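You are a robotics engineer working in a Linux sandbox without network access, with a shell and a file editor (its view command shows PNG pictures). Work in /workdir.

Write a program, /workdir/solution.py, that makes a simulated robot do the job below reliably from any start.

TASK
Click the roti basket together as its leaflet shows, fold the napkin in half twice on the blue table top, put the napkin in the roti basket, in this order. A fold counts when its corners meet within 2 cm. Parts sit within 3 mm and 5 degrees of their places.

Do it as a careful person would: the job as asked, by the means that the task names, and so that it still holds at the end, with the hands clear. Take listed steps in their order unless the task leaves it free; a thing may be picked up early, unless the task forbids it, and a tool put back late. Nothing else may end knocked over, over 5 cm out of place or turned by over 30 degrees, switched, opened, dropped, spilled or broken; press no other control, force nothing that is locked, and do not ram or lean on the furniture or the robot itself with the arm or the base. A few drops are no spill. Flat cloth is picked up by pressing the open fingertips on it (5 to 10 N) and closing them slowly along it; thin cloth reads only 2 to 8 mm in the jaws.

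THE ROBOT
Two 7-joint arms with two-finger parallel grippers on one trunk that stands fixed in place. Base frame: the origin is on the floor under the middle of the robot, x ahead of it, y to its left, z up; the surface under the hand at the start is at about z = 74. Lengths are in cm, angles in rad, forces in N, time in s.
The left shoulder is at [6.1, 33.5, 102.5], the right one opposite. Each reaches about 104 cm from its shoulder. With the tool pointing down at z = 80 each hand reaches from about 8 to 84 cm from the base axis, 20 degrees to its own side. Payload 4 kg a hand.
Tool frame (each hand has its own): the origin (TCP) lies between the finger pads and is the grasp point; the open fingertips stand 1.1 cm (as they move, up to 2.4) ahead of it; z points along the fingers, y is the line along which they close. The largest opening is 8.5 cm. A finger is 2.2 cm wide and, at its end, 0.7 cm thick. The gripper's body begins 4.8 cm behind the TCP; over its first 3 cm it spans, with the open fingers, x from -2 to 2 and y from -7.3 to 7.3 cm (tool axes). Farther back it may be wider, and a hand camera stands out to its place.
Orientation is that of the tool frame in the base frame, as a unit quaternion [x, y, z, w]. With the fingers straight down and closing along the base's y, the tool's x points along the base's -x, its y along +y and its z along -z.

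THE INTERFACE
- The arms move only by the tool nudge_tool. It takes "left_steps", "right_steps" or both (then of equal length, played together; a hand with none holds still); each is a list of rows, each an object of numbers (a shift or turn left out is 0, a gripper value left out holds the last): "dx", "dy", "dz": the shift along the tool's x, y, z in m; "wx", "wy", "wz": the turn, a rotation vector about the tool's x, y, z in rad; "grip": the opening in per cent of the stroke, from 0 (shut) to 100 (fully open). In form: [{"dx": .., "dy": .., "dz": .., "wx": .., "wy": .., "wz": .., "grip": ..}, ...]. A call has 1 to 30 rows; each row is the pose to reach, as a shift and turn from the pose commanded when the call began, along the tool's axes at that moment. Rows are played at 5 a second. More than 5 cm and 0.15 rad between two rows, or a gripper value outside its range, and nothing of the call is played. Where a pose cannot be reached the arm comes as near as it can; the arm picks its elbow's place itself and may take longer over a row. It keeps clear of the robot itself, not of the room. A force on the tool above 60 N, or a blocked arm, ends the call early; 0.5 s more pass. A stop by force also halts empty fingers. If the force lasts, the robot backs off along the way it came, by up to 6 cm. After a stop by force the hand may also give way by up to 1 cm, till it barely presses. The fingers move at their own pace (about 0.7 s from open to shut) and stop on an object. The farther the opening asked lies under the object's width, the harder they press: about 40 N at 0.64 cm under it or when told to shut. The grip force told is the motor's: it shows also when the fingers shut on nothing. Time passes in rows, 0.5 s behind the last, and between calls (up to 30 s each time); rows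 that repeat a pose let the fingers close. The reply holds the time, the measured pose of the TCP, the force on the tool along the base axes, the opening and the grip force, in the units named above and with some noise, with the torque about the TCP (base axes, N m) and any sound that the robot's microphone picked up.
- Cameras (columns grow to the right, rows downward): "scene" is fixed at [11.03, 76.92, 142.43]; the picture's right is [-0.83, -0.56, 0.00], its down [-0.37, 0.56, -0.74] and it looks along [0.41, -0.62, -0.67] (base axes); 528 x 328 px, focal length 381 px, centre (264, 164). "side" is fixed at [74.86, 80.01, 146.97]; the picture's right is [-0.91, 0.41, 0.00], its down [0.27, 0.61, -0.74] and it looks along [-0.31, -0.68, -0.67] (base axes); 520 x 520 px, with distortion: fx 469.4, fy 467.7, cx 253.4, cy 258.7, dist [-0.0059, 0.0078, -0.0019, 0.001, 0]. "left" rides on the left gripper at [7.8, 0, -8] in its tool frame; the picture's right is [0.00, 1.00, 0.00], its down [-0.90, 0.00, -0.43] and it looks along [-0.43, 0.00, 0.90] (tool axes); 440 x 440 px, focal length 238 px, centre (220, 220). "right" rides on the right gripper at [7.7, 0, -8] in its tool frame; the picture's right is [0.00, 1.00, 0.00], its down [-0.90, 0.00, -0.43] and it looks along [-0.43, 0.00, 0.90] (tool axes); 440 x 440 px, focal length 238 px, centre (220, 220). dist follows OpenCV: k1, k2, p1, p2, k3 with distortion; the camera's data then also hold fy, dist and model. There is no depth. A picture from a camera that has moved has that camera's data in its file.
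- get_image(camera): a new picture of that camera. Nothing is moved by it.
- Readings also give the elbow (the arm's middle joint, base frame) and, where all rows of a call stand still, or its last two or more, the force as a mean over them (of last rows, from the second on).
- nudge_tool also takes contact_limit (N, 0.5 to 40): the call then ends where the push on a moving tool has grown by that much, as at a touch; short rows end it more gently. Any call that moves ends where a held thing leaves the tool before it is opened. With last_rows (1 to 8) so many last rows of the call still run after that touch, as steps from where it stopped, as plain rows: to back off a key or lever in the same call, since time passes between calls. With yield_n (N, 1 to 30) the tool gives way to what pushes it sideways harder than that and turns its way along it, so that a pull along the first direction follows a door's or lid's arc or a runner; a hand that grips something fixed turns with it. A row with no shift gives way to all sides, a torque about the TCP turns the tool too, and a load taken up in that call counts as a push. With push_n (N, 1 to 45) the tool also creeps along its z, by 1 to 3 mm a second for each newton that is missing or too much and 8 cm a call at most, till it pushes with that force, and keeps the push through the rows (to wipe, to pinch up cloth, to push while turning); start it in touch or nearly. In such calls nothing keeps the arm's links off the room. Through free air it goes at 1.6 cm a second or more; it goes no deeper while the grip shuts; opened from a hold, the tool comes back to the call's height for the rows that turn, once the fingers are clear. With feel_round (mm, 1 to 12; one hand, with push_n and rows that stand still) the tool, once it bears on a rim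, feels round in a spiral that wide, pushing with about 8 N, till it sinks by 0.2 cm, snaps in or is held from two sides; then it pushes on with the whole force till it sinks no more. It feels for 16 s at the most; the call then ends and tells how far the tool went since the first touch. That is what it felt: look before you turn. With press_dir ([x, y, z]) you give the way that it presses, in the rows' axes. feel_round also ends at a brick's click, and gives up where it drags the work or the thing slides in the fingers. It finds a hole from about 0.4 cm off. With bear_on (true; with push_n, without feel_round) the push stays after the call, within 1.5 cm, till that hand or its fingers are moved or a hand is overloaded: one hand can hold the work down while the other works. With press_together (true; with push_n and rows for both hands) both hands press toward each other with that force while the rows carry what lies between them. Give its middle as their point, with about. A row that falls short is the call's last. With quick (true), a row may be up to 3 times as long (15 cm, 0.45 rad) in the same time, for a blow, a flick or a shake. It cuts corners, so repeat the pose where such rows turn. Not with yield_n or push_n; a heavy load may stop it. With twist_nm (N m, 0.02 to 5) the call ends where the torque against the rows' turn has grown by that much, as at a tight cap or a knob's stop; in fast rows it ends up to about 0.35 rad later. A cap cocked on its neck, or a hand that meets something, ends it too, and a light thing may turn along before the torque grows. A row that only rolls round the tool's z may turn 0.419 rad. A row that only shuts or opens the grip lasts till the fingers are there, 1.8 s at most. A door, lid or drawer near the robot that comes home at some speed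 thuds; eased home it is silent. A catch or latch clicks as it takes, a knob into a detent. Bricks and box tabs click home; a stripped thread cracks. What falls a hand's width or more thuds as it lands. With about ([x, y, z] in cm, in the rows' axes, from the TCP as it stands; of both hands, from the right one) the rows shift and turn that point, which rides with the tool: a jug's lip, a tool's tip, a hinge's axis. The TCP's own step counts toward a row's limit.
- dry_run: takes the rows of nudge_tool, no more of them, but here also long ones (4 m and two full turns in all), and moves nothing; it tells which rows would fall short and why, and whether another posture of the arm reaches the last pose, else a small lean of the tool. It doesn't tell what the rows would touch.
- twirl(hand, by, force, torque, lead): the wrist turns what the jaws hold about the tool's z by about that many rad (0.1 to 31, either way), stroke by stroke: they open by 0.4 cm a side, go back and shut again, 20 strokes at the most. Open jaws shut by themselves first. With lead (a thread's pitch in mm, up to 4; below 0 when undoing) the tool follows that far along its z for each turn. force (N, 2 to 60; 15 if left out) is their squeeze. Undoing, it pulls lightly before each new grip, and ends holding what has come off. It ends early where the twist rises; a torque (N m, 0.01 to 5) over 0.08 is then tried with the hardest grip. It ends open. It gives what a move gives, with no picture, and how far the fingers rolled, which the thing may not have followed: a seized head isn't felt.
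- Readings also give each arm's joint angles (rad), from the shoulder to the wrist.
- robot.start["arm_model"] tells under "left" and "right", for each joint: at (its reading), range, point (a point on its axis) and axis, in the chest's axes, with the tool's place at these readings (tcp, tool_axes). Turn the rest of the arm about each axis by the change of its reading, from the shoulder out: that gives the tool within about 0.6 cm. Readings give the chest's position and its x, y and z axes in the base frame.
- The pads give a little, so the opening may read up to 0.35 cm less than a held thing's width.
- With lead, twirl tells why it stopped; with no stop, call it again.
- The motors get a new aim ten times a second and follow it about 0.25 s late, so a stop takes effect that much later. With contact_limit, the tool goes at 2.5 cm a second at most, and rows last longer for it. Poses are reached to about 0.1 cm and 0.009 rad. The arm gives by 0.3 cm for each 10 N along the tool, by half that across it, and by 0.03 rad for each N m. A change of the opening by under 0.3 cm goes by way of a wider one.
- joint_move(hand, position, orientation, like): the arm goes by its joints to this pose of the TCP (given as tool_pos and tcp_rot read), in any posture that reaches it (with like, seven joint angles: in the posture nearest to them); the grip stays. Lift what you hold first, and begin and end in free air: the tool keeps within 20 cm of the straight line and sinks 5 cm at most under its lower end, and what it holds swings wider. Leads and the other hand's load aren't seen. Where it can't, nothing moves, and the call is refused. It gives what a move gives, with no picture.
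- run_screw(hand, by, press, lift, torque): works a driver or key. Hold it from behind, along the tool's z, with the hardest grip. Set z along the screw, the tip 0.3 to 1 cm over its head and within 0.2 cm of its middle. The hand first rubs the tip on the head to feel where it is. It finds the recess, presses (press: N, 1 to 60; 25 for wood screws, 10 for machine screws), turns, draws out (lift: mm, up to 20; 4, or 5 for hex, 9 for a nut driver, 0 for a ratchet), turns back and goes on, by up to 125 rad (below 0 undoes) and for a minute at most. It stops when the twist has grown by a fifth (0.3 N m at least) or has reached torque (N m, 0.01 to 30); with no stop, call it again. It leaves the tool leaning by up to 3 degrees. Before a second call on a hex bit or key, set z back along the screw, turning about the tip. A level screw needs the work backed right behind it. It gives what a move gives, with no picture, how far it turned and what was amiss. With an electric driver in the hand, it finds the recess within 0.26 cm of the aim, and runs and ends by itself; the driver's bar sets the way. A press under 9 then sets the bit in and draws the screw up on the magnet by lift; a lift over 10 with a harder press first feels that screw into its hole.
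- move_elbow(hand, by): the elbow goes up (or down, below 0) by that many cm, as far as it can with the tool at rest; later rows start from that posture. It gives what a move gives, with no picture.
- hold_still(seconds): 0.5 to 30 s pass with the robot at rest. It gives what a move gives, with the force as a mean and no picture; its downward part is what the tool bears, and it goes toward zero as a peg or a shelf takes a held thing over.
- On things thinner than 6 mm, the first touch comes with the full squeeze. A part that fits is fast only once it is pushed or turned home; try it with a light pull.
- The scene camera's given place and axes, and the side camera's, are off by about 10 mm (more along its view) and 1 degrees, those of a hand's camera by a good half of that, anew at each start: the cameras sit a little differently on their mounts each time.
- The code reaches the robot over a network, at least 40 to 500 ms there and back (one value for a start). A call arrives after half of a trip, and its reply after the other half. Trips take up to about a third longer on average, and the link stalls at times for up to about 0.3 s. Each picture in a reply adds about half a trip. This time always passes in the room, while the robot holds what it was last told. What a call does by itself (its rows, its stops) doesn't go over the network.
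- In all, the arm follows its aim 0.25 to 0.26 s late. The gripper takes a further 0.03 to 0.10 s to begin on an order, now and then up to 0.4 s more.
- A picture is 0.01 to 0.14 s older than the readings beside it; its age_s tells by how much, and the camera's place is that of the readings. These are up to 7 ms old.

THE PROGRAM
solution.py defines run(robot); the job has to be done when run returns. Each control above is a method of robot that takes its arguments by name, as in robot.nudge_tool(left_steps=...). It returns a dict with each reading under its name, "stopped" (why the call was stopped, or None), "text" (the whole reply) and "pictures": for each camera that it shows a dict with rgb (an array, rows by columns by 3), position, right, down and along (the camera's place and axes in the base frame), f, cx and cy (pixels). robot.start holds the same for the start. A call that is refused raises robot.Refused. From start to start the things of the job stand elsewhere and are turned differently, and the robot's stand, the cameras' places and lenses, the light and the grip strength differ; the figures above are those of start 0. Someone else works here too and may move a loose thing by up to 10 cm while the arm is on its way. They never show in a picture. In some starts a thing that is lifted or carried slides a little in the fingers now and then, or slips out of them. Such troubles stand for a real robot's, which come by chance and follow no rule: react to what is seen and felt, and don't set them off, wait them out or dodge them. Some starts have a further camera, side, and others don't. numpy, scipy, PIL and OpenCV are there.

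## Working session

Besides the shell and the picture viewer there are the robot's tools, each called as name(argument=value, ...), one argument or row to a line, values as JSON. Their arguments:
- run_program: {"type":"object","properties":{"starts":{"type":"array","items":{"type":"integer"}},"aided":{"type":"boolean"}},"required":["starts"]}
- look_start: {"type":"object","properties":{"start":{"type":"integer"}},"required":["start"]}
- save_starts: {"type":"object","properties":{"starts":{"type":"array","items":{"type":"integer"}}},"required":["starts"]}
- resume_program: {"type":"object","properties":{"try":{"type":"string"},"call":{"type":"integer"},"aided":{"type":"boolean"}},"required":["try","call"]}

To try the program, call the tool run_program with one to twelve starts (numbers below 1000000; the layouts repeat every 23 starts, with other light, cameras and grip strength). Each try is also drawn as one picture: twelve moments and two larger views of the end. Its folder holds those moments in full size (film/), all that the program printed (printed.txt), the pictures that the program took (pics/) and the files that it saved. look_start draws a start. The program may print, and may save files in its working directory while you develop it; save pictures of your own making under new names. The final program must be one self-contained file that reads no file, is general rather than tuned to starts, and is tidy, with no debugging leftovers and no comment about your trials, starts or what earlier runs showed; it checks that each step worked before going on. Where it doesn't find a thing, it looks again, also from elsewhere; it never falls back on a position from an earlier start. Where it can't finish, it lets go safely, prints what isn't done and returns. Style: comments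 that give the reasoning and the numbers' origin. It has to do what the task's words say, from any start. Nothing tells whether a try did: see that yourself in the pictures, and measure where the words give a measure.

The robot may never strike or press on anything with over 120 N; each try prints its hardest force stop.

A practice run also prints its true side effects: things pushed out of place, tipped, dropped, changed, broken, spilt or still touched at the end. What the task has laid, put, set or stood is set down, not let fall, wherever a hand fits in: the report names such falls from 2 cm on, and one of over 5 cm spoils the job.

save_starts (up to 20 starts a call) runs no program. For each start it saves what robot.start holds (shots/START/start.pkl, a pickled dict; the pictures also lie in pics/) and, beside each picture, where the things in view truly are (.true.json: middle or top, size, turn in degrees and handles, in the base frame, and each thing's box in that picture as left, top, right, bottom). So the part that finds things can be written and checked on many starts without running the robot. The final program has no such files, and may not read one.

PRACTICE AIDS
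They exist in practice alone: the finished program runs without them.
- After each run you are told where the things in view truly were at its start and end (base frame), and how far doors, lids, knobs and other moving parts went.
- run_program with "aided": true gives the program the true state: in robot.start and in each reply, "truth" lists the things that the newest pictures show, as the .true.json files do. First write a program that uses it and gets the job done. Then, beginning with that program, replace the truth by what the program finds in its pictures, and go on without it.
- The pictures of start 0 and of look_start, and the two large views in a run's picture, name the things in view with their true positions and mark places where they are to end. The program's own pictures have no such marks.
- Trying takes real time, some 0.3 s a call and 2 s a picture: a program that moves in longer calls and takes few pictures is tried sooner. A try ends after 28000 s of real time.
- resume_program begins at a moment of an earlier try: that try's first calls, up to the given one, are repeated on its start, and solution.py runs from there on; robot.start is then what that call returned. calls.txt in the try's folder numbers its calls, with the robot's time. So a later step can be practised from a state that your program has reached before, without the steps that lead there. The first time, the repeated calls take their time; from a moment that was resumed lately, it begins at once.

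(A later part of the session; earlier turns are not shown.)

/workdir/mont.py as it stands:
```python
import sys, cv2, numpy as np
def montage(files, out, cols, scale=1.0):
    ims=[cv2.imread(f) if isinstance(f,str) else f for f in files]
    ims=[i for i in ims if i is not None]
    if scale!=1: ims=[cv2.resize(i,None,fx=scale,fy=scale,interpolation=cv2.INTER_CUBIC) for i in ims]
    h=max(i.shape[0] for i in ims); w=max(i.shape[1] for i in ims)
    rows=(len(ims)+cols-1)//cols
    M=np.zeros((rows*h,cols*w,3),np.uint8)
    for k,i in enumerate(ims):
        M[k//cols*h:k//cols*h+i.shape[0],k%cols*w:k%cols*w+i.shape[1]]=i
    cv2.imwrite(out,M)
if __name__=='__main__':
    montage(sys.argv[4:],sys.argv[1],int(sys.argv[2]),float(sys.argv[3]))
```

run_program(
  starts=[662,663,664,665,666,667,668,669,670,671,672,673],
)

```text
start 662: the program ran to its end; ended at 573 s after 256 calls; force stops 0; side effects: none; picture: runs/072_start662/film.png
truly, at the start (base frame, cm): roti basket middle [49.6, -45.3, 76.2], turned -8.0 degrees; steam grid middle [56.3, 13.6, 74.8], turned 91.0 degrees; steam grid middle [38.7, 33.2, 74.8], turned -67.0 degrees; basket handle middle [58.0, 28.7, 77.2], turned -90.0 degrees; rim trim middle [31.9, -39.0, 74.6], turned 79.0 degrees; basket handle middle [58.0, 21.8, 77.2], turned -90.0 degrees; rim trim middle [69.2, -44.2, 74.6], turned -96.0 degrees; napkin middle [47.6, -7.8, 74.0], its own corners [[31.3, 7.2, 74.1], [32.6, -23.1, 74.1], [63.0, -22.3, 74.2], [61.6, 7.9, 74.1]], 100% lying open; blue table top top [60.0, -11.7, 74.0], turned -90.0 degrees; roti basket top [49.6, -45.3, 75.2], turned -8.0 degrees
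truly, at the end (base frame, cm): roti basket middle [54.5, -39.7, 76.2], turned 40.0 degrees; steam grid middle [50.6, -43.0, 75.2], turned 40.0 degrees; steam grid middle [58.4, -36.5, 75.2], turned 40.0 degrees; basket handle middle [62.9, -32.8, 80.0], turned -140.0 degrees; rim trim middle [48.0, -32.0, 78.3], turned -140.0 degrees; basket handle middle [46.1, -46.7, 80.0], turned -140.0 degrees; rim trim middle [61.0, -47.5, 78.3], turned 40.0 degrees; napkin middle [54.6, -40.9, 76.1], its own corners [[52.1, -30.7, 75.3], [51.6, -31.4, 75.7], [51.5, -31.7, 75.5], [51.6, -31.5, 75.3]], 26% lying open; blue table top top [60.0, -11.7, 74.0], turned -90.0 degrees; roti basket top [54.5, -39.7, 75.2], turned 40.0 degrees
a grid is not where it was; looking again

start 663: the program ran to its end; ended at 569 s after 253 calls; force stops 0; side effects: none; picture: runs/072_start663/film.png
truly, at the start (base frame, cm): roti basket middle [57.4, -40.6, 76.2], turned -91.0 degrees; steam grid middle [47.0, 16.4, 74.8], turned -97.0 degrees; steam grid middle [53.0, 35.0, 74.8], turned 16.0 degrees; basket handle middle [68.0, 28.7, 77.2], turned -90.0 degrees; rim trim middle [42.7, -36.6, 74.6], turned -90.0 degrees; basket handle middle [68.0, 21.8, 77.2], turned -90.0 degrees; rim trim middle [58.7, -25.5, 74.6], turned -7.0 degrees; napkin middle [57.6, -7.8, 74.0], its own corners [[41.3, 7.2, 74.1], [42.6, -23.1, 74.1], [73.0, -22.3, 74.2], [71.6, 7.9, 74.1]], 100% lying open; blue table top top [70.0, -11.7, 74.0], turned -90.0 degrees; roti basket top [57.4, -40.6, 75.2], turned -91.0 degrees
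truly, at the end (base frame, cm): roti basket middle [57.0, -39.1, 76.2], turned -140.0 degrees; steam grid middle [53.1, -42.4, 75.2], turned -140.0 degrees; steam grid middle [60.9, -35.8, 75.2], turned 41.0 degrees; basket handle middle [65.3, -32.0, 80.0], turned -140.0 degrees; rim trim middle [63.6, -46.8, 78.3], turned -140.0 degrees; basket handle middle [48.7, -46.1, 80.0], turned -140.0 degrees; rim trim middle [50.4, -31.4, 78.3], turned -140.0 degrees; napkin middle [57.0, -40.1, 76.1], its own corners [[54.8, -30.0, 75.3], [55.5, -30.6, 75.8], [54.5, -30.5, 75.5], [54.4, -30.7, 75.4]], 25% lying open; blue table top top [70.0, -11.7, 74.0], turned -90.0 degrees; roti basket top [57.0, -39.1, 75.2], turned -140.0 degrees

start 664: the program ran to its end; ended at 559 s after 285 calls; force stops 0; side effects: none; picture: runs/072_start664/film.png
truly, at the start (base frame, cm): roti basket middle [46.3, -36.4, 76.2], turned -83.0 degrees; steam grid middle [38.9, 26.3, 74.8], turned -77.0 degrees; steam grid middle [37.8, 41.6, 74.8], turned -80.0 degrees; basket handle middle [58.0, 38.8, 77.2], turned -90.0 degrees; rim trim middle [34.5, -16.3, 74.6], turned 13.0 degrees; basket handle middle [58.0, 31.8, 77.2], turned -90.0 degrees; rim trim middle [71.0, -29.8, 74.6], turned 99.0 degrees; napkin middle [47.6, 2.2, 74.0], its own corners [[31.2, 17.2, 74.1], [32.6, -13.0, 74.1], [63.0, -12.3, 74.2], [61.6, 18.0, 74.1]], 100% lying open; blue table top top [60.0, -1.7, 74.0], turned -90.0 degrees; roti basket top [46.3, -36.4, 75.2], turned -83.0 degrees; roti basket leaflet middle [81.3, 2.7, 87.3], turned -86.0 degrees
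truly, at the end (base frame, cm): roti basket middle [52.0, -29.4, 76.2], turned -140.0 degrees; steam grid middle [48.0, -32.7, 75.2], turned -140.0 degrees; steam grid middle [55.7, -26.1, 75.2], turned -140.0 degrees; basket handle middle [43.6, -36.3, 80.0], turned -140.0 degrees; rim trim middle [58.5, -37.2, 78.3], turned 40.0 degrees; basket handle middle [60.4, -22.5, 80.0], turned -141.0 degrees; rim trim middle [45.5, -21.6, 78.3], turned 39.0 degrees; napkin middle [51.4, -31.2, 76.0], its own corners [[50.3, -20.3, 75.3], [48.3, -21.1, 75.7], [47.9, -22.3, 75.4], [47.1, -22.9, 75.3]], 26% lying open; blue table top top [60.0, -1.7, 74.0], turned -90.0 degrees; roti basket top [52.0, -29.4, 75.2], turned -140.0 degrees
a trim is not where it was; looking again

start 665: the program ran to its end; ended at 533 s after 262 calls; force stops 0; side effects: none; picture: runs/072_start665/film.png
truly, at the start (base frame, cm): roti basket middle [48.2, -51.9, 76.2], turned -73.0 degrees; steam grid middle [40.3, 17.0, 74.8], turned -109.0 degrees; steam grid middle [42.8, 38.0, 74.8], turned -151.0 degrees; basket handle middle [58.0, 28.8, 77.2], turned -90.0 degrees; rim trim middle [47.2, -26.7, 74.6], turned 14.0 degrees; basket handle middle [58.0, 21.8, 77.2], turned -90.0 degrees; rim trim middle [70.2, -35.1, 74.6], turned 82.0 degrees; napkin middle [47.6, -7.8, 74.0], its own corners [[31.3, 7.2, 74.1], [32.6, -23.0, 74.1], [63.0, -22.3, 74.2], [61.6, 8.0, 74.1]], 100% lying open; blue table top top [60.0, -11.7, 74.0], turned -90.0 degrees; roti basket top [48.2, -51.9, 75.2], turned -73.0 degrees; roti basket leaflet middle [77.5, -2.1, 87.3], turned -84.0 degrees
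truly, at the end (base frame, cm): roti basket middle [54.7, -39.7, 76.2], turned -140.0 degrees; steam grid middle [50.8, -43.0, 75.2], turned -140.0 degrees; steam grid middle [58.5, -36.3, 75.2], turned -139.0 degrees; basket handle middle [63.0, -32.7, 80.0], turned -140.0 degrees; rim trim middle [61.3, -47.5, 78.3], turned -140.0 degrees; basket handle middle [46.4, -46.8, 80.0], turned -140.0 degrees; rim trim middle [48.2, -32.0, 78.3], turned 40.0 degrees; napkin middle [54.2, -40.9, 75.9], its own corners [[51.9, -30.4, 75.3], [51.8, -31.3, 75.7], [51.3, -31.5, 75.4], [51.6, -31.2, 75.4]], 27% lying open; blue table top top [60.0, -11.7, 74.0], turned -90.0 degrees; roti basket top [54.7, -39.7, 75.2], turned -140.0 degrees
a trim is not where it was; looking again

start 666: the program ran to its end; ended at 660 s after 316 calls; force stops 0; side effects: none; picture: runs/072_start666/film.png
truly, at the start (base frame, cm): roti basket middle [57.1, -36.4, 76.2], turned -94.0 degrees; steam grid middle [51.9, 24.3, 74.8], turned 79.0 degrees; steam grid middle [48.4, 40.1, 74.8], turned 75.0 degrees; basket handle middle [68.0, 33.7, 77.2], turned -90.0 degrees; rim trim middle [40.9, -34.6, 74.6], turned -104.0 degrees; basket handle middle [68.0, 26.8, 77.2], turned -90.0 degrees; rim trim middle [83.6, -35.8, 74.6], turned 53.0 degrees; napkin middle [57.6, -2.8, 74.0], its own corners [[41.3, 12.2, 74.1], [42.6, -18.1, 74.1], [73.0, -17.3, 74.2], [71.6, 12.9, 74.1]], 100% lying open; blue table top top [70.0, -6.7, 74.0], turned -90.0 degrees; roti basket top [57.1, -36.4, 75.2], turned -94.0 degrees
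truly, at the end (base frame, cm): roti basket middle [55.1, -34.5, 76.2], turned -140.0 degrees; steam grid middle [51.3, -37.8, 75.2], turned 40.0 degrees; steam grid middle [58.9, -31.1, 75.2], turned 40.0 degrees; basket handle middle [46.7, -41.5, 80.0], turned -140.0 degrees; rim trim middle [48.6, -26.7, 78.3], turned -140.0 degrees; basket handle middle [63.5, -27.6, 80.0], turned -140.0 degrees; rim trim middle [61.6, -42.4, 78.3], turned 40.0 degrees; napkin middle [54.3, -36.3, 76.1], its own corners [[50.7, -27.1, 75.3], [51.4, -27.0, 75.6], [50.5, -27.6, 75.4], [50.5, -27.5, 75.3]], 25% lying open; blue table top top [70.0, -6.7, 74.0], turned -90.0 degrees; roti basket top [55.1, -34.5, 75.2], turned -140.0 degrees
it slipped out of the fingers; looking again
it slipped out of the fingers; looking again
a grid is not where it was; looking again

start 667: the program ran to its end; ended at 516 s after 259 calls; force stops 0; side effects: none; picture: runs/072_start667/film.png
truly, at the start (base frame, cm): roti basket middle [57.6, -37.9, 76.2], turned -93.0 degrees; steam grid middle [49.3, 22.5, 74.8], turned 91.0 degrees; steam grid middle [48.8, 42.1, 74.8], turned 159.0 degrees; basket handle middle [68.0, 33.7, 77.2], turned -90.0 degrees; rim trim middle [43.7, -29.9, 74.6], turned -89.0 degrees; basket handle middle [68.0, 26.8, 77.2], turned -90.0 degrees; rim trim middle [74.8, -32.1, 74.6], turned -77.0 degrees; napkin middle [57.6, -2.8, 74.0], its own corners [[41.3, 12.2, 74.1], [42.6, -18.1, 74.1], [73.0, -17.3, 74.2], [71.6, 12.9, 74.1]], 100% lying open; blue table top top [70.0, -6.7, 74.0], turned -90.0 degrees; roti basket top [57.6, -37.9, 75.2], turned -93.0 degrees
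truly, at the end (base frame, cm): roti basket middle [55.2, -34.6, 76.2], turned -140.0 degrees; steam grid middle [59.0, -31.1, 75.2], turned 41.0 degrees; steam grid middle [51.2, -38.0, 75.2], turned 40.0 degrees; basket handle middle [63.5, -27.5, 80.0], turned -140.0 degrees; rim trim middle [61.7, -42.3, 78.3], turned -140.0 degrees; basket handle middle [46.8, -41.6, 80.0], turned 40.0 degrees; rim trim middle [48.6, -26.8, 78.3], turned -140.0 degrees; napkin middle [55.4, -36.0, 76.1], its own corners [[53.2, -26.9, 75.3], [53.9, -26.0, 75.9], [53.2, -25.9, 75.5], [52.9, -26.6, 75.4]], 26% lying open; blue table top top [70.0, -6.7, 74.0], turned -90.0 degrees; roti basket top [55.2, -34.6, 75.2], turned -140.0 degrees
a trim is not where it was; looking again

start 668: the program ran to its end; ended at 642 s after 268 calls; force stops 0; side effects: none; picture: runs/072_start668/film.png
truly, at the start (base frame, cm): roti basket middle [55.7, -45.5, 76.2], turned -86.0 degrees; steam grid middle [56.5, 8.5, 74.8], turned -94.0 degrees; steam grid middle [48.8, 29.5, 74.8], turned -136.0 degrees; basket handle middle [68.0, 23.8, 77.2], turned -90.0 degrees; rim trim middle [38.9, -45.9, 74.6], turned -111.0 degrees; basket handle middle [68.0, 16.8, 77.2], turned -90.0 degrees; rim trim middle [77.6, -49.4, 74.6], turned 145.0 degrees; napkin middle [63.9, -13.4, 74.1], its own corners [[47.5, 1.4, 74.1], [49.2, -28.7, 74.1], [78.6, -27.5, 75.8], [77.8, 2.4, 74.2]], 100% lying open; blue table top top [70.0, -16.7, 74.0], turned -90.0 degrees; roti basket top [55.7, -45.5, 75.2], turned -86.0 degrees
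truly, at the end (base frame, cm): roti basket middle [57.5, -45.5, 76.2], turned -140.0 degrees; steam grid middle [53.6, -48.9, 75.2], turned -140.0 degrees; steam grid middle [61.4, -42.2, 75.2], turned -139.0 degrees; basket handle middle [49.1, -52.6, 80.0], turned -140.0 degrees; rim trim middle [64.0, -53.3, 78.3], turned -140.0 degrees; basket handle middle [65.8, -38.5, 80.0], turned -140.0 degrees; rim trim middle [50.9, -37.8, 78.3], turned 40.0 degrees; napkin middle [57.4, -46.5, 76.1], its own corners [[55.1, -36.5, 75.3], [55.3, -36.9, 75.7], [54.7, -36.8, 75.5], [54.6, -37.1, 75.4]], 26% lying open; blue table top top [70.0, -16.7, 74.0], turned -90.0 degrees; roti basket top [57.5, -45.5, 75.2], turned -140.0 degrees

start 669: the program ran to its end; ended at 235 s after 123 calls; force stops 0; side effects: none; picture: runs/072_start669/film.png
truly, at the start (base frame, cm): roti basket middle [55.9, -33.5, 76.2], turned 85.0 degrees; steam grid middle [48.7, 18.9, 74.8], turned -91.0 degrees; steam grid middle [49.5, 39.0, 74.8], turned 68.0 degrees; basket handle middle [68.0, 33.8, 77.2], turned -90.0 degrees; rim trim middle [40.6, -25.5, 74.6], turned -97.0 degrees; basket handle middle [68.0, 26.8, 77.2], turned -90.0 degrees; rim trim middle [85.8, -35.1, 74.6], turned -177.0 degrees; napkin middle [56.3, 2.1, 74.1], its own corners [[39.9, 16.9, 74.9], [41.4, -13.2, 74.1], [71.7, -12.3, 74.2], [70.2, 17.9, 74.1]], 100% lying open; blue table top top [70.0, -6.7, 74.0], turned -90.0 degrees; roti basket top [55.9, -33.5, 75.2], turned 85.0 degrees
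truly, at the end (base frame, cm): roti basket middle [56.0, -33.5, 76.2], turned 85.0 degrees; steam grid middle [56.4, -28.4, 75.2], turned -95.0 degrees; steam grid middle [55.5, -38.6, 75.2], turned -95.0 degrees; basket handle middle [68.0, 33.8, 77.2], turned -90.0 degrees; rim trim middle [45.9, -32.6, 78.3], turned -95.0 degrees; basket handle middle [68.0, 26.8, 77.2], turned -90.0 degrees; rim trim middle [95.4, -36.7, 74.6], turned -179.0 degrees; napkin middle [56.3, 2.1, 74.0], its own corners [[40.1, 17.1, 74.1], [41.4, -13.2, 74.1], [71.7, -12.3, 74.2], [70.0, 17.9, 74.1]], 100% lying open; blue table top top [70.0, -6.7, 74.0], turned -90.0 degrees; roti basket top [56.0, -33.5, 75.2], turned 85.0 degrees
a trim is not where it was; looking again
Stopped: a trim is out of reach. Not done: the trims, setting the basket ready, the handles, folding the napkin, putting the napkin in the basket.

start 670: the program ran to its end; ended at 675 s after 291 calls; force stops 0; side effects: none; picture: runs/072_start670/film.png
truly, at the start (base frame, cm): roti basket middle [63.3, -31.2, 76.2], turned -106.0 degrees; steam grid middle [55.1, 31.2, 74.8], turned 95.0 degrees; steam grid middle [50.6, 54.0, 74.8], turned 153.0 degrees; basket handle middle [73.0, 43.8, 77.2], turned -90.0 degrees; rim trim middle [45.1, -14.4, 74.6], turned -97.0 degrees; basket handle middle [73.0, 36.8, 77.2], turned -90.0 degrees; rim trim middle [82.1, -18.1, 74.6], turned -76.0 degrees; napkin middle [62.6, 7.2, 74.0], its own corners [[46.2, 22.2, 74.1], [47.6, -8.0, 74.1], [78.0, -7.3, 74.2], [76.6, 23.0, 74.1]], 100% lying open; blue table top top [75.0, 3.3, 74.0], turned -90.0 degrees; roti basket top [63.3, -31.2, 75.2], turned -106.0 degrees
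truly, at the end (base frame, cm): roti basket middle [58.8, -32.5, 76.2], turned -140.0 degrees; steam grid middle [54.9, -35.8, 75.2], turned 40.0 degrees; steam grid middle [62.7, -29.2, 75.2], turned 40.0 degrees; basket handle middle [50.5, -39.5, 80.0], turned -140.0 degrees; rim trim middle [65.3, -40.3, 78.3], turned -140.0 degrees; basket handle middle [67.2, -25.5, 80.0], turned -140.0 degrees; rim trim middle [52.3, -24.8, 78.3], turned -140.0 degrees; napkin middle [58.3, -34.4, 76.0], its own corners [[55.6, -24.7, 75.3], [56.1, -24.5, 75.7], [55.4, -24.6, 75.4], [55.3, -25.3, 75.4]], 26% lying open; blue table top top [75.0, 3.3, 74.0], turned -90.0 degrees; roti basket top [58.8, -32.5, 75.2], turned -140.0 degrees

start 671: the program ran to its end; ended at 542 s after 255 calls; force stops 0; side effects: none; picture: runs/072_start671/film.png
truly, at the start (base frame, cm): roti basket middle [50.1, -39.2, 76.2], turned -90.0 degrees; steam grid middle [46.2, 17.3, 74.8], turned -70.0 degrees; steam grid middle [45.3, 33.1, 74.8], turned 93.0 degrees; basket handle middle [63.0, 28.7, 77.2], turned -90.0 degrees; rim trim middle [36.3, -37.0, 74.6], turned 87.0 degrees; basket handle middle [63.0, 21.8, 77.2], turned -90.0 degrees; rim trim middle [66.6, -32.6, 74.6], turned -75.0 degrees; napkin middle [52.6, -7.8, 74.0], its own corners [[36.3, 7.2, 74.1], [37.6, -23.1, 74.1], [68.0, -22.3, 74.2], [66.6, 7.9, 74.1]], 100% lying open; blue table top top [65.0, -11.7, 74.0], turned -90.0 degrees; roti basket top [50.1, -39.2, 75.2], turned -90.0 degrees
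truly, at the end (base frame, cm): roti basket middle [55.0, -40.1, 76.2], turned -140.0 degrees; steam grid middle [51.1, -43.3, 75.2], turned -140.0 degrees; steam grid middle [58.9, -37.0, 75.2], turned 41.0 degrees; basket handle middle [46.7, -47.1, 80.0], turned 40.0 degrees; rim trim middle [61.6, -47.9, 78.3], turned 40.0 degrees; basket handle middle [63.3, -33.1, 80.0], turned -140.0 degrees; rim trim middle [48.5, -32.4, 78.3], turned -140.0 degrees; napkin middle [55.2, -41.4, 76.0], its own corners [[53.3, -31.2, 75.3], [53.1, -31.7, 75.8], [53.0, -31.8, 75.5], [52.8, -31.9, 75.4]], 26% lying open; blue table top top [65.0, -11.7, 74.0], turned -90.0 degrees; roti basket top [55.0, -40.1, 75.2], turned -140.0 degrees

start 672: the program ran to its end; ended at 455 s after 222 calls; force stops 0; side effects: none; picture: runs/072_start672/film.png
truly, at the start (base frame, cm): roti basket middle [50.5, -26.1, 76.2], turned -97.0 degrees; steam grid middle [44.1, 32.6, 74.8], turned -93.0 degrees; steam grid middle [46.0, 51.4, 74.8], turned 115.0 degrees; basket handle middle [63.0, 43.8, 77.2], turned -90.0 degrees; rim trim middle [33.7, -25.5, 74.6], turned -94.0 degrees; basket handle middle [63.0, 36.8, 77.2], turned -90.0 degrees; rim trim middle [73.1, -18.4, 74.6], turned 63.0 degrees; napkin middle [52.6, 7.2, 74.0], its own corners [[36.2, 22.2, 74.1], [37.6, -8.0, 74.1], [68.0, -7.3, 74.2], [66.6, 23.0, 74.1]], 100% lying open; blue table top top [65.0, 3.3, 74.0], turned -90.0 degrees; roti basket top [50.5, -26.1, 75.2], turned -97.0 degrees; roti basket leaflet middle [83.1, 13.9, 87.3], turned -92.0 degrees
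truly, at the end (base frame, cm): roti basket middle [50.5, -25.9, 76.2], turned -140.0 degrees; steam grid middle [46.6, -29.2, 75.2], turned 40.0 degrees; steam grid middle [54.3, -22.5, 75.2], turned -139.0 degrees; basket handle middle [63.0, 43.8, 77.2], turned -90.0 degrees; rim trim middle [57.1, -33.6, 78.3], turned -140.0 degrees; basket handle middle [34.9, -44.0, 74.6], turned 83.0 degrees; rim trim middle [44.0, -18.1, 78.3], turned 40.0 degrees; napkin middle [52.6, 7.2, 74.0], its own corners [[36.2, 22.2, 74.1], [37.6, -8.0, 74.1], [68.0, -7.3, 74.2], [66.6, 23.0, 74.1]], 100% lying open; blue table top top [65.0, 3.3, 74.0], turned -90.0 degrees; roti basket top [50.5, -25.9, 75.2], turned -140.0 degrees
a grid is not where it was; looking again
it slipped out of the fingers; looking again
it slipped out of the fingers; looking again
it slipped out of the fingers; looking again
Stopped: the left hand did not get there: the pose is out of reach. Not done: the handles, folding the napkin, putting the napkin in the basket.

start 673: the program ran to its end; ended at 587 s after 298 calls; force stops 0; side effects: none; picture: runs/072_start673/film.png
truly, at the start (base frame, cm): roti basket middle [63.1, -21.2, 76.2], turned -89.0 degrees; steam grid middle [52.8, 29.9, 74.8], turned -79.0 degrees; steam grid middle [57.0, 48.5, 74.8], turned -105.0 degrees; basket handle middle [73.0, 43.8, 77.2], turned -90.0 degrees; rim trim middle [47.2, -29.8, 74.6], turned -109.0 degrees; basket handle middle [73.0, 36.8, 77.2], turned -90.0 degrees; rim trim middle [78.6, -22.8, 74.6], turned 103.0 degrees; napkin middle [66.8, 5.3, 74.0], its own corners [[50.6, 20.5, 74.1], [51.7, -9.7, 74.1], [82.0, -9.3, 74.2], [81.0, 21.0, 74.1]], 100% lying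 open; blue table top top [75.0, 3.3, 74.0], turned -90.0 degrees; roti basket top [63.1, -21.2, 75.2], turned -89.0 degrees
truly, at the end (base frame, cm): roti basket middle [58.1, -32.2, 76.2], turned -140.0 degrees; steam grid middle [54.3, -35.6, 75.2], turned -140.0 degrees; steam grid middle [61.9, -28.9, 75.2], turned 41.0 degrees; basket handle middle [49.8, -39.3, 80.0], turned -140.0 degrees; rim trim middle [51.5, -24.5, 78.3], turned -140.0 degrees; basket handle middle [66.4, -25.2, 80.0], turned -139.0 degrees; rim trim middle [64.7, -40.0, 78.3], turned 40.0 degrees; napkin middle [57.3, -34.0, 76.0], its own corners [[54.0, -24.4, 75.3], [54.5, -24.3, 75.7], [54.0, -24.3, 75.5], [53.7, -25.0, 75.4]], 26% lying open; blue table top top [75.0, 3.3, 74.0], turned -90.0 degrees; roti basket top [58.1, -32.2, 75.2], turned -140.0 degrees
```

```bash
cd /workdir; cp solution.py bak7/final_072.py; cat p4_basket.py | sed -n 95,593p
```

```text
        if part.shape is GRID and on_table and overlap(GRID, pose, NAPKIN, napkin, 0.3):
            out[1] = np.copysign(4, pose.p[1] - napkin.p[1])
        return [2 * UP, 2 * UP + out, (part.carry - pose.p[2]) * UP + out]

    def takes(self, part, pose, rolled=True):
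        """Plans that end with the part in the hand."""
        body, lifted, plans = gripper(part.gape), self.lift(part, pose)[-1], []
        for hand, (cost, take, hold) in itertools.product(HANDS, grasps(part)):
            if rolled or take is hold:
                tool = pose @ take
                cost += self.effort(hand, [tool, tool.shifted(lifted)], body, (pose, HOLDER))
                plans.append(Plan(cost, hand, take, hold, None, None))
        return sorted(plans, key=lambda plan: plan.cost)

    def extend(self, part, pose, plans, seat):
        """The best of the plans, led on to a seat."""
        basket, body, options = self.scene.basket, gripper(part.gape), []
        for plan, flip in itertools.product(plans, (0, 180)):
            goal = basket @ seat @ flat(0, 0, flip, 0)
            tool = goal @ plan.hold
            poses = [tool, tool.backed(4.5), tool.shifted((part.carry - goal.p[2]) * UP),
                     tool.shifted(self.aside(part, goal, plan.hold))]
            cost = self.effort(plan.hand, poses, body[body[:, 2] < -4], (pose,))
            options.append(plan._replace(cost=plan.cost + cost, goal=goal, seat=seat))
        options.sort(key=lambda plan: plan.cost)
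        return min((plan._replace(cost=plan.cost + self.swing(
            plan.hand, plan.hold, pose, plan.goal, 12)[0] / 2) for plan in options[:8]),
            key=lambda plan: plan.cost)

    def stopover(self, part, pose, seats):
        """A plan to a free spot from which the part can be put in directly."""
        scene, shape = self.scene, part.shape
        upright = [hold for cost, _, hold in grasps(part) if cost == 0]
        first = [plan for plan in self.takes(part, pose) if plan.cost < 6 * AWKWARD][:4]
        spots = []
        for x, y, yaw in itertools.product(range(4, 45, 2), range(-54, 40, 2), range(0, 180, 30)):
            spot = flat(scene.near_edge + x, y, yaw, TABLE + shape.rest)
            corners = spot.point(shape.box)
            if corners[:, 0].min() < scene.near_edge + 2.5 or distance(spot, pose) > 45:
                continue
            # A trim is taken too low to be set on the cloth; a grid is not.
            cloth = overlap(shape, spot, NAPKIN, scene.loose[NAPKIN][0], 1)
            if cloth and part is TRIMS or any(
                    overlap(shape, spot, other, at, 3 if part is TRIMS else 1)
                    for other, at in scene.things() if other is not NAPKIN and at is not pose):
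                continue
            reach = min(self.effort("right", [spot @ hold]) for hold in upright)
            spots.append((reach + (cloth > 0) + cloth / 200 + distance(spot, pose) / 60,
                          spot.shifted(0.15 * (cloth > 0) * UP)))
        plans = []
        for cost, spot in sorted(spots, key=lambda s: s[0])[:15]:
            second = self.takes(part, spot, rolled=False)
            cost += min(self.extend(part, spot, second, seat).cost for seat in seats)
            for plan, flip in itertools.product(first, (0, 180)):
                goal = spot @ flat(0, 0, flip, 0)
                more = self.effort(plan.hand, [goal @ plan.hold], gripper(part.gape), (pose,))
                more += self.swing(plan.hand, plan.hold, pose, goal, 12)[0] / 2
                plans.append(plan._replace(cost=plan.cost + cost + more, goal=goal))
        return min(plans, key=lambda plan: plan.cost, default=None)

    def choose(self, part, seats):
        """The next part and its plan. A fallen one or else the one nearest to the
        basket goes first, as it is most in the way, to a seat that leaves the
        other a good one."""
        poses = sorted(self.scene.loose[part.shape],
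                       key=lambda p: (not isinstance(p, Rough), distance(p, self.scene.basket)))
        table = []
        for pose in poses:
            takes = self.takes(part, pose, rolled=False)
            table.append([self.extend(part, pose, takes, seat) for seat in seats])
        order = min(itertools.permutations(range(len(seats))), key=lambda order: sum(
            min(row[k].cost, np.inf if part is HANDLES else 4 * AWKWARD)
            for row, k in zip(table, order)))
        plan = table[0][order[0]]
        if plan.cost > AWKWARD and part is not HANDLES:
            stop = self.stopover(part, poses[0], seats)
            if stop and stop.cost + 0.5 < plan.cost:
                plan = stop
        return poses[0], plan

    def choose_lying(self):
        """A lying handle and the plan that brings it between the hands, legs to
        the left. There it is set down unless it is held for handing over."""
        scene, part = self.scene, LYING_HANDLES
        pose = scene.loose[LYING][0]
        spot = Rough([48, scene.basket.p[1] + 30, TABLE + LYING.rest + 0.1], turn(UP, 90))
        plans = [plan._replace(goal=spot, cost=plan.cost + self.swing(
            plan.hand, plan.hold, pose, spot, 12)[0] / 2) for plan in self.takes(part, pose)]
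        return pose, min(plans, key=lambda plan: plan.cost - 1.5 * AWKWARD * hands_over(plan))

    # Handling

    def approach(self, hand, shape, pose, take, gape):
        """Brings the open fingers round a thing, looking twice on the way.
        Returns its pose, or None if it takes a new plan, as for a moved thing."""
        arms, scene = self.arms, self.scene
        arms.travel(hand, (pose @ take).backed(8), STROKE)
        for find, leeway, backs in ((scene.locate, 3, (4, 2.2)), (scene.refine, 0.6, (1.8,))):
            seen = find(scene.hide_seated(scene.look(hand)), shape, pose)
            if distance(seen, pose) > leeway or abs(wrap(seen.yaw - pose.yaw)) > 5 * leeway:
                return None
            pose = seen
            if not arms.move(hand, *((pose @ take).backed(back) for back in backs),
                             step=1, grip=gape, contact_limit=6):
                # The hand has met something, or the arm has drifted into a
                # posture that doesn't get there.
                arms.go(hand, arms.pose(hand).backed(5))
                arms.unwind(hand, (pose @ take).backed(13))
                return None
        arms.move(hand, pose @ take, step=0.3, contact_limit=3)
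        if np.linalg.norm(arms.pose(hand).p - (pose @ take).p) > 0.6:
            raise Mishap(f"the fingers were stopped short of a {shape.name}")
        return pose

    def feel_for(self, part, pose, plan):
        """The same for a fallen part. Its height is the least sure, so the fingers
        go on till they touch what it lies on, or a grid's plate."""
        arms, hand, tool = self.arms, plan.hand, pose @ plan.take
        gape = part.gape + 1.8 * (part is GRIDS)    # it may be one row of holes off
        stretch = tip_ahead(part.width) - tip_ahead(gape)   # as they close
        beyond = 0 if part is HANDLES else 0.6 + stretch
        arms.travel(hand, tool.backed(8), gape)
        if arms.move(hand, tool.backed(1.8), step=1, contact_limit=6):
            arms.move(hand, tool.backed(-beyond), step=0.2, contact_limit=2)
        if tool.local(arms.pose(hand).p)[2] < (-1.4 if part is TRIMS else -0.8):
            raise Mishap(f"the fingers were stopped short of a {part.shape.name}")
        if beyond:
            arms.go(hand, arms.pose(hand).backed(0.15 + stretch))
        return pose

    def check_hold(self, hand, shape, width):
        if self.arms.opening(hand) < width - 0.22:
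            raise Mishap(f"the fingers have no hold of the {shape.name}")

    def close_on(self, hand, shape, width):
        self.arms.grip([hand], 0)
        if abs(self.arms.opening(hand) - width) > 0.22:
            raise Mishap(f"the fingers missed the {shape.name}")

    def pick(self, part, pose, plan):
        """Closes the fingers on the part. Returns its pose in the camera's frame."""
        arms, scene, hand = self.arms, self.scene, plan.hand
        if plan.take is not plan.hold:
            # The lower of two rolled fingers meets the table first, and it
            # rises as they close.
            arms.grip([hand], part.width + 0.5)
            arms.move(hand, pose @ plan.take, step=0.2, contact_limit=2)
        if arms.reply["stopped"]:
            arms.go(hand, arms.pose(hand).shifted(0.1 * UP))
        self.close_on(hand, part.shape, part.width)
        scene.forget(pose)
        view = scene.look(hand)
        seen = view.tool @ plan.hold.inverse()
        if plan.take is plan.hold and not isinstance(pose, Rough):
            tilt = 2.0 if part is HANDLES else 0.1   # it has play in its holder
            seen = fit(view, part.shape, pose, [0.3, 0.3, 0.03, tilt, 0.1, 3])[0]
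        return view.camera.inverse() @ seen

    def lowered(self, part, hold, tools):
        """The same way, but only 2.5 cm over the table where nothing stands near,
        so that a part that slips does not fall far. The basket gets a wide berth,
        as it may have been moved."""
        scene, shape = self.scene, part.shape
        xs, ys = (np.linspace(-half, half, 2 + int(half)) for half in shape.half)
        points = np.vstack([gripper(part.width), hold.inverse().point(spread(xs, ys, -shape.rest))])
        drop = (part.carry - shape.rest - TABLE - 2.5) * UP
        free = [scene.clearance(tool.shifted(-drop).point(points)) > 1.2 and np.linalg.norm(
            (tool.point(points) - scene.basket.p)[:, :2], axis=1).min() > 19 for tool in tools]
        # It goes down and comes up again in two steps.
        return [tool.shifted(-drop * np.mean([all(free[max(0, k - n):k + n + 1]) for n in (1, 2)]))
                for k, tool in enumerate(tools)]

    def carry(self, part, plan, start, goal):
        """Lifts the held part and takes it over the things to above the goal."""
        arms, hand = self.arms, plan.hand
        *first, last = self.lift(part, start)
        tool = arms.pose(hand)
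        arms.go(hand, *map(tool.shifted, first), step=0.5)
        # It turns only where it has room in front of the leaflet.
        x, y, z = start.p + last
        start = flat(min(x, self.scene.near_edge + 33), y, start.yaw, z)
        way = self.swing(hand, plan.hold, start, Pose(at_height(goal.p, z), goal.R))[1]
        way = self.lowered(part, plan.hold, [tool.shifted(last), start @ plan.hold, *way])
        if not arms.move(hand, *way):
            if arms.reply["stopped"]:
                arms.fail(hand)
            arms.travel(hand, way[-1])

    def set_down(self, part, plan):
        """From above the plan's goal on the table."""
        arms, hand, tool = self.arms, plan.hand, plan.goal @ plan.hold
        self.check_hold(hand, part.shape, part.width)
        arms.go(hand, tool.shifted(1.8 * UP), step=2)
        arms.move(hand, tool.shifted(0.05 * UP), step=0.2, contact_limit=2)
        self.scene.loose[part.shape].append(plan.goal)
        self.arms.let_go(hand, part.gape)

    def hand_over(self, giving, seats):
        """The left hand tips a lying handle's bar up, and the right one takes it.
        Each leans by 45 degrees. Returns what the right hand goes on with."""
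        arms, scene = self.arms, self.scene
        if scene.loose[HANDLE]:
            needed = self.choose(HANDLES, seats)[1].seat
            seats = [seat for seat in seats if seat is not needed]
        tipped = giving.goal.shifted(4.5 * UP) @ Pose([0, 0, 0], turn([0, 1, 0], 45))
        arms.go("left", tipped @ giving.hold, step=1)
        self.check_hold("left", LYING, LYING_HANDLES.width)
        pose = arms.pose("left") @ giving.hold.inverse() @ RIGHTED
        pose = Rough(pose.p, pose.R)
        plans = [Plan(0, "right", hold, hold, None, None)
                 for cost, _, hold in grasps(HANDLES) if cost == 0]
        plan = min((self.extend(HANDLES, pose, plans, seat) for seat in seats),
                   key=lambda plan: plan.cost)
        try:
            held = self.pick(HANDLES, self.feel_for(HANDLES, pose, plan), plan)
        except Mishap:
            self.arms.let_go("right", HANDLES.gape)
            raise
        self.arms.let_go("left", STROKE)
        scene.park("left")
        return pose, plan, held

    def aside(self, part, goal, hold):
        """From a seat to where the camera sees the held part against the plain
        table, 3 cm outside the wall. A grid's holes show against anything; it
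        comes down nearer to the middle, where only its ends are near a wall."""
        rise = (part.entry + 0.7) * UP
        out = unit(at_height(goal.p - self.scene.basket.p, 0))
        if part is GRIDS:
            return rise - 0.5 * out
        camera, along = (goal @ hold).point(CAMERA) + rise, heading((goal @ hold).yaw)
        spots = goal.p + np.array([0 * UP, -part.shape.rest * UP, part.shape.half[0] * along])
        sights = spots + rise - camera
        *behind, end = camera + sights * (TABLE - camera[2]) / sights[:, 2:]
        out *= np.clip(3 - min((behind - goal.p) @ out), 0, 8)
        if part is TRIMS:
            # A shift along the trim brings the next wall into view, which tells
            # the place along it. But its own end doesn't show against the napkin.
            napkin = self.scene.loose[NAPKIN][0]
            plain = [cm for cm in (3, 2, 1, 0)
                     if abs(napkin.local(end + out + cm * along)).max() > NAPKIN.half[0] + 1.5]
            rise += max(plain, default=-1) * along
        return rise + out

    def measure_held(self, view, part, guesses, margin):
        """The part's pose in the camera's frame. It may have slid along the pads,
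        but that is believed only if the support is then better by `margin`."""
        axes, fits = view.tool.R, []
        roll = 2.0 if part is HANDLES else 0.3   # a round bar rolls in the pads
        for held in guesses:
            pose, support = fit(view, part.shape, view.camera @ held,
                                [0.05, 0.03, 0.05, roll, 0.5, 0.3], axes, (4, 2))
            fits.append((support + margin, pose))
        for x, z in np.multiply(CROSS + [(-2, 0), (2, 0)], (0.7, 0.6)):
            start = (view.camera @ guesses[-1]).shifted(axes @ [x, 0, z])
            pose, support = fit(view, part.shape, start, [0.5, 0.03, 0.5, 2 * roll, 5, 0.5], axes)
            fits.append((support, pose))
        return view.camera.inverse() @ max(fits, key=lambda f: f[0])[1]

    def aim(self, view, part, held, seat, find):
        """The tool's pose that seats the held part. Part and basket are taken
        in the same picture, so errors of the arm and the camera drop out."""
        scene, pose = self.scene, view.camera @ held
        scene.hide_seated(view).hide(part.shape.bodies, pose)
        goal = aligned(find(view, BASKET, scene.basket) @ seat, pose)
        return goal @ pose.inverse() @ view.tool

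    def find_basket(self, part, plan, held, tool):
        """Looks for a basket that has been moved, past the part in the hand.
        From far up a grid would hide all of it."""
        arms, scene, hand = self.arms, self.scene, plan.hand
        for up, side in ((1.5, 0), (5, 0), (5, 7), (5, -7), (14, 12), (14, -12)):
            goal = tool.shifted(up * UP + side * heading(tool.yaw + 90))
            if self.effort(hand, [goal], gripper(part.width)) > AWKWARD and side:
                continue
            arms.move(hand, Pose(at_height(arms.pose(hand).p, goal.p[2]), goal.R), goal)
            if arms.reply["stopped"]:
                arms.fail(hand)
            try:
                return self.aim(scene.look(hand), part, held, plan.seat, scene.locate)
            except Mishap:
                pass
        raise Trouble("the basket is not to be seen")

    def insert(self, part, plan, held):
        """From above the seat; measures anew after each try that is blocked."""
        arms, scene, hand = self.arms, self.scene, plan.hand
        guesses = [held]
        for attempt in range(8):
            goal = aligned(scene.basket @ plan.seat, plan.goal)
            aside = self.aside(part, goal, plan.hold)
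            arms.go(hand, (goal @ plan.hold).shifted(aside), step=2)
            self.check_hold(hand, part.shape, part.width)
            view = scene.look(hand)
            held = self.measure_held(view, part, guesses, 0.04 if attempt % 2 else 0.15)
            guesses = [guesses[0], held]
            try:
                tool = self.aim(view, part, held, plan.seat, scene.refine)
                over = aside if part is GRIDS else (part.entry + 0.6) * UP
                arms.go(hand, tool.shifted(over), step=2)
                # A trim or handle now hides the wall that it is to go on.
                find = scene.refine if part is GRIDS else scene.confirm
                tool = self.aim(scene.look(hand), part, held, plan.seat, find)
            except Mishap:
                if arms.reply["stopped"]:
                    raise
                self.find_basket(part, plan, held, view.tool)
                continue
            out = unit(at_height(goal.p - scene.basket.p, 0))
            if self.seat(hand, part, tool, over, out, attempt):
                scene.seated.append((part.shape, plan.seat))
                return self.arms.let_go(hand, part.gape)
            back = at_height(over, 0.3)
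            arms.go(hand, arms.pose(hand).shifted(back), tool.shifted(over), step=0.4)
        raise Trouble(f"a {part.shape.name} does not go into its place")

    def seat(self, hand, part, tool, over, out, attempt):
        """Lowers the part by touch. Returns whether it is home."""
        arms, snaps = self.arms, self.arms.snaps

        def short():
            if arms.snaps == snaps:
                if "left the tool" in (arms.reply["stopped"] or ""):
                    arms.fail(hand)
                self.check_hold(hand, part.shape, part.width)
            return arms.pose(hand).p[2] - tool.p[2]

        def lower(*shifts, limit=3):
            arms.move(hand, *map(tool.shifted, shifts), step=0.17, contact_limit=limit)
            return short()

        if part is GRIDS:
            # Between the wall and the rib in the middle it has only 0.3 cm of
            # play, so it is laid against the wall first; the basket may slide.
            if lower(over - 0.2 * UP, at_height(over, 1.0)) > 1.3:
                return False
            arms.go(hand, tool.shifted(0.8 * UP + 0.45 * out), step=0.25)
            return lower(0.7 * UP + 0.28 * out, -0.1 * UP + 0.28 * out) < 0.2
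        if lower(over - 0.2 * UP, -0.1 * UP) > 0.4 and arms.snaps == snaps:
            # It stands on an edge. A plain push would twist it out of the pads.
            arms.nudge(**{hand + "_steps": [{}] * 4}, push_n=10, feel_round=min(3 + attempt, 5),
                       press_dir=(-UP @ tool.R).tolist())
        if short() < 0.4 and arms.snaps == snaps:
            # It snaps at under 10 N, for which the arm gives 0.3 cm.
            lower(arms.pose(hand).p - tool.p - 0.6 * UP, limit=14)
        if arms.snaps == snaps:
            arms.nudge(**{hand + "_steps": [{}]})   # a late snap is told with the next call
        return arms.snaps > snaps

    def bring(self, part, pose, plan, seats):
        """Takes a part to the plan's goal."""
        self.scene.clear_way_for(plan.hand)
        if isinstance(pose, Rough):
            self.feel_for(part, pose, plan)
        else:
            pose = self.approach(plan.hand, part.shape, pose, plan.take, part.gape)
            if pose is None:
                return
        held = self.pick(part, pose, plan)
        if not plan.seat:
            self.carry(part, plan, pose, plan.goal)
            if part is not LYING_HANDLES or not hands_over(plan):
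                return self.set_down(part, plan)
            part, (pose, plan, held) = HANDLES, self.hand_over(plan, seats)
        self.carry(part, plan, pose, plan.goal.shifted(self.aside(part, plan.goal, plan.hold)))
        self.insert(part, plan, held)

    def press_home(self, hand, part, seat):
        """A part that slipped right over its seat may have dropped into it. Shut
        fingertips feel for its top, and snap it in if it is low enough."""
        arms, scene = self.arms, self.scene
        scene.locate_basket(scene.look_down(hand, scene.basket.p, 27))
        top = (scene.basket @ seat).shifted(part.shape.top * UP)
        tool = min((tips_at(top.p, down(top.yaw + side, lean))
                    for side in (0, 90, 180, 270) for lean in (0, 15, -15)),
                   key=lambda tool: self.effort(hand, [tool]) + tool.R[2, 2])
        arms.travel(hand, tool.shifted(3 * UP), 0)
        arms.move(hand, tool.shifted(-0.1 * UP), step=0.17, contact_limit=3)
        if arms.reply["stopped"] and arms.pose(hand).p[2] < tool.p[2] + 0.7:
            arms.move(hand, tool.shifted(-0.5 * UP), step=0.17, contact_limit=14)
        arms.go(hand, tool.shifted(5 * UP), step=1.5)
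        if arms.snaps > sum(shape is not GRID for shape, _ in scene.seated):
            scene.seated.append((part.shape, seat))
            return True
        return False

    def recover(self, part, origin, seats):
        """Finds a part that was missed at `origin` or lost on the way from it."""
        scene, arms = self.scene, self.arms
        hand = min(HANDS, key=lambda hand: arms.pose(hand).p[2])
        last = arms.pose(hand).point([0, 0, TIP])
        for each in HANDS[::-1]:
            arms.put_down(each)
        for seat in seats if part is not GRIDS else ():
            over = np.linalg.norm((scene.basket @ seat).local(last)[:2]) < 2
            if over and self.press_home(hand, part, seat):
                return
        # It lands up to 20 cm before the place where the hand comes to a stop.
        way = origin.p - last
        places = [last + way * min(1, 7 / np.linalg.norm(way)), last + way / 2, origin.p]
        shape = FALLEN[part.shape]
        pose = scene.find_fallen(shape, [*places, scene.basket.p])
        if pose:
            scene.loose[LYING if shape is LYING else part.shape].append(pose)
        elif part is HANDLES and not self.tried_holder:
            # It may have dropped back into the holder, where it stands upright.
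            self.tried_holder = True
            free = [slot for slot in scene.slots()
                    if all(distance(slot, other) > 2 for other in scene.loose[HANDLE])]
            scene.loose[HANDLE].append(min(free, key=lambda slot: distance(slot, origin)))
        else:
            raise Trouble(f"a {shape.name} is nowhere to be seen")

    def install(self, part):
        """Brings both parts of a kind to their seats."""
        scene = self.scene
        for _ in range(14):
            taken = [seat for _, seat in scene.seated]
            seats = [seat for seat in part.seats if seat not in taken]
            if not seats:
                return
            if scene.loose[LYING]:
                handled, (pose, plan) = LYING_HANDLES, self.choose_lying()
            else:
                handled, (pose, plan) = part, self.choose(part, seats)
            shape = handled.shape
            outside = pose.p[2] < TABLE + shape.rest + 0.6 and distance(pose, scene.basket) > 10
            hemmed_in = outside and overlap(shape, pose, BASKET, scene.basket, 4)
            if plan.cost > 2.5 * AWKWARD and hemmed_in:
                self.move_basket(self.spot_with_room())
                continue
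            if plan.cost > 6 * AWKWARD:
                raise Trouble(f"a {shape.name} is out of reach")
            others = [other for other in scene.loose[part.shape] if other is not pose]
            try:
                self.bring(handled, pose, plan, seats)
            except Mishap as mishap:
                print(f"{mishap}; looking again")
                scene.loose[part.shape], scene.loose[LYING] = others, []
                self.recover(part, pose, seats)
        raise Trouble(f"the {part.shape.name}s could not be put in")

    def spot_with_room(self):
        """A place near the basket's that leaves room for fingers all round it."""
        scene = self.scene

        def crowding(spot):
            x, y, _ = spot.point(BASKET.box).min(0)
            cost = 50 * (max(0, scene.near_edge + 1 - x) + max(0, scene.right_end + 4 - y))
            for shape, pose in scene.things():
                if pose in scene.loose[shape] and shape is not BASKET:
                    cost += 20 * overlap(shape, pose, BASKET, spot, 1)
                    cost += overlap(shape, pose, BASKET, spot, 5) * (shape is not NAPKIN)
            return cost + distance(spot, scene.basket)

        return min((scene.basket.shifted(cm * heading(way))
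                    for cm in (4, 7) for way in range(0, 360, 30)), key=crowding)

    def move_basket(self, goal):
        """The right hand takes the basket by the middle of a wall with sockets,
        0.5 cm over the grids, and carries it just clear of the table."""
        arms, scene, hand = self.arms, self.scene, "right"
        scene.clear_way_for(hand)
        for _ in range(5):
            options = []
            for wall, side, lean, flip in itertools.product(
                    (-10.1, 10.1), (90, -90), (0, 12, -12), (0, 180)):
                hold = tips_at([wall, 0, 1.7 + abs(lean) / 50], down(side, lean))
                end = goal @ flat(0, 0, flip, 0)
                cost = self.effort(hand, [scene.basket @ hold], gripper(3.2), (BASKET, GRID, TRIM))
                cost += self.swing(hand, hold, scene.basket, end, 12)[0] + abs(lean) / 20
                if flip and (goal.R == scene.basket.R).all():
                    cost += 9   # it is only to be shifted
                options.append((cost, hold, end))
            _, hold, end = min(options, key=lambda option: option[0])
            try:
                start = self.approach(hand, BASKET, scene.basket, hold, 3.2)
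                if start is None:
                    continue
                self.close_on(hand, BASKET, 0.3)
                # It turns 3 cm farther from the napkin, which its corners would sweep.
                berth = 3 * (abs(wrap(end.yaw - start.yaw)) > 15)
                wide = end.shifted([0, -berth, 1.4])
                away = start.shifted([0, min(0, wide.p[1] - start.p[1]) * (berth > 0), 1.4])
                arms.go(hand, start.shifted(1.4 * UP) @ hold, step=0.4)
                arms.go(hand, away @ hold, *self.swing(hand, hold, away, wide, 2)[1],
                        end.shifted(1.4 * UP) @ hold, step=2)
                arms.move(hand, end @ hold, step=0.3, contact_limit=6)
                scene.loose[BASKET] = [end]
                self.arms.let_go(hand, 3.2)
                arms.go(hand, (end @ hold).backed(9), grip=STROKE)
                if distance(scene.locate_basket(scene.look(hand)), end) < 2:
                    return
            except Mishap as mishap:
                print(f"{mishap}; looking again")
                self.arms.let_go(hand, 3.2)
                scene.survey({BASKET: 1})
                scene.clear_way_for(hand)
        raise Trouble("the basket could not be moved")
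```

```bash
cd /workdir; ls runs/072_start664/pics | grep png | tail -22 | tr '\n' ' '; echo; tail -32 runs/072_start672/calls.txt | tr '\n' ';'; echo;  ls runs/072_start672/pics | grep png | tail -12 | tr '\n' ' '; python mont.py m.png 6 0.6 $(ls runs/072_start664/pics/*.png | tail -18) $(ls runs/072_start672/pics/*.png | tail -6)
```

```text
232_left.png 234_left.png 243_right.png 248_right.png 249_left.png 250_right.png 252_left.png 253_right.png 269_left.png 274_right.png 276_right.png 278_right.png 280_right.png 282_right.png 284_right.png 286_right.png 288_right.png 290_right.png 300_right.png 302_right.png 304_right.png 328_right.png 
191 394.8 s get_image;192 398.8 s nudge_tool;193 399.4 s get_image;194 400.7 s nudge_tool;195 402.6 s nudge_tool;196 403.9 s nudge_tool;197 405.5 s nudge_tool;198 409.2 s nudge_tool;199 411.0 s nudge_tool;200 412.4 s nudge_tool;201 413.9 s nudge_tool;202 415.4 s nudge_tool;203 415.9 s get_image;204 420.6 s nudge_tool;205 423.1 s nudge_tool;206 423.6 s get_image;207 427.0 s nudge_tool;208 427.5 s get_image;209 428.8 s nudge_tool;210 430.9 s nudge_tool;211 432.3 s nudge_tool;212 432.8 s get_image;213 434.7 s nudge_tool;214 439.8 s nudge_tool;215 441.7 s nudge_tool;216 444.2 s nudge_tool;217 445.1 s nudge_tool;218 446.1 s nudge_tool;219 447.2 s nudge_tool;220 448.6 s nudge_tool;221 454.3 s nudge_tool;222 455.2 s nudge_tool;
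202_right.png 208_right.png 210_right.png 214_right.png 218_right.png 221_right.png 226_right.png 228_right.png 239_right.png 242_left.png 245_left.png 249_left.png 
```

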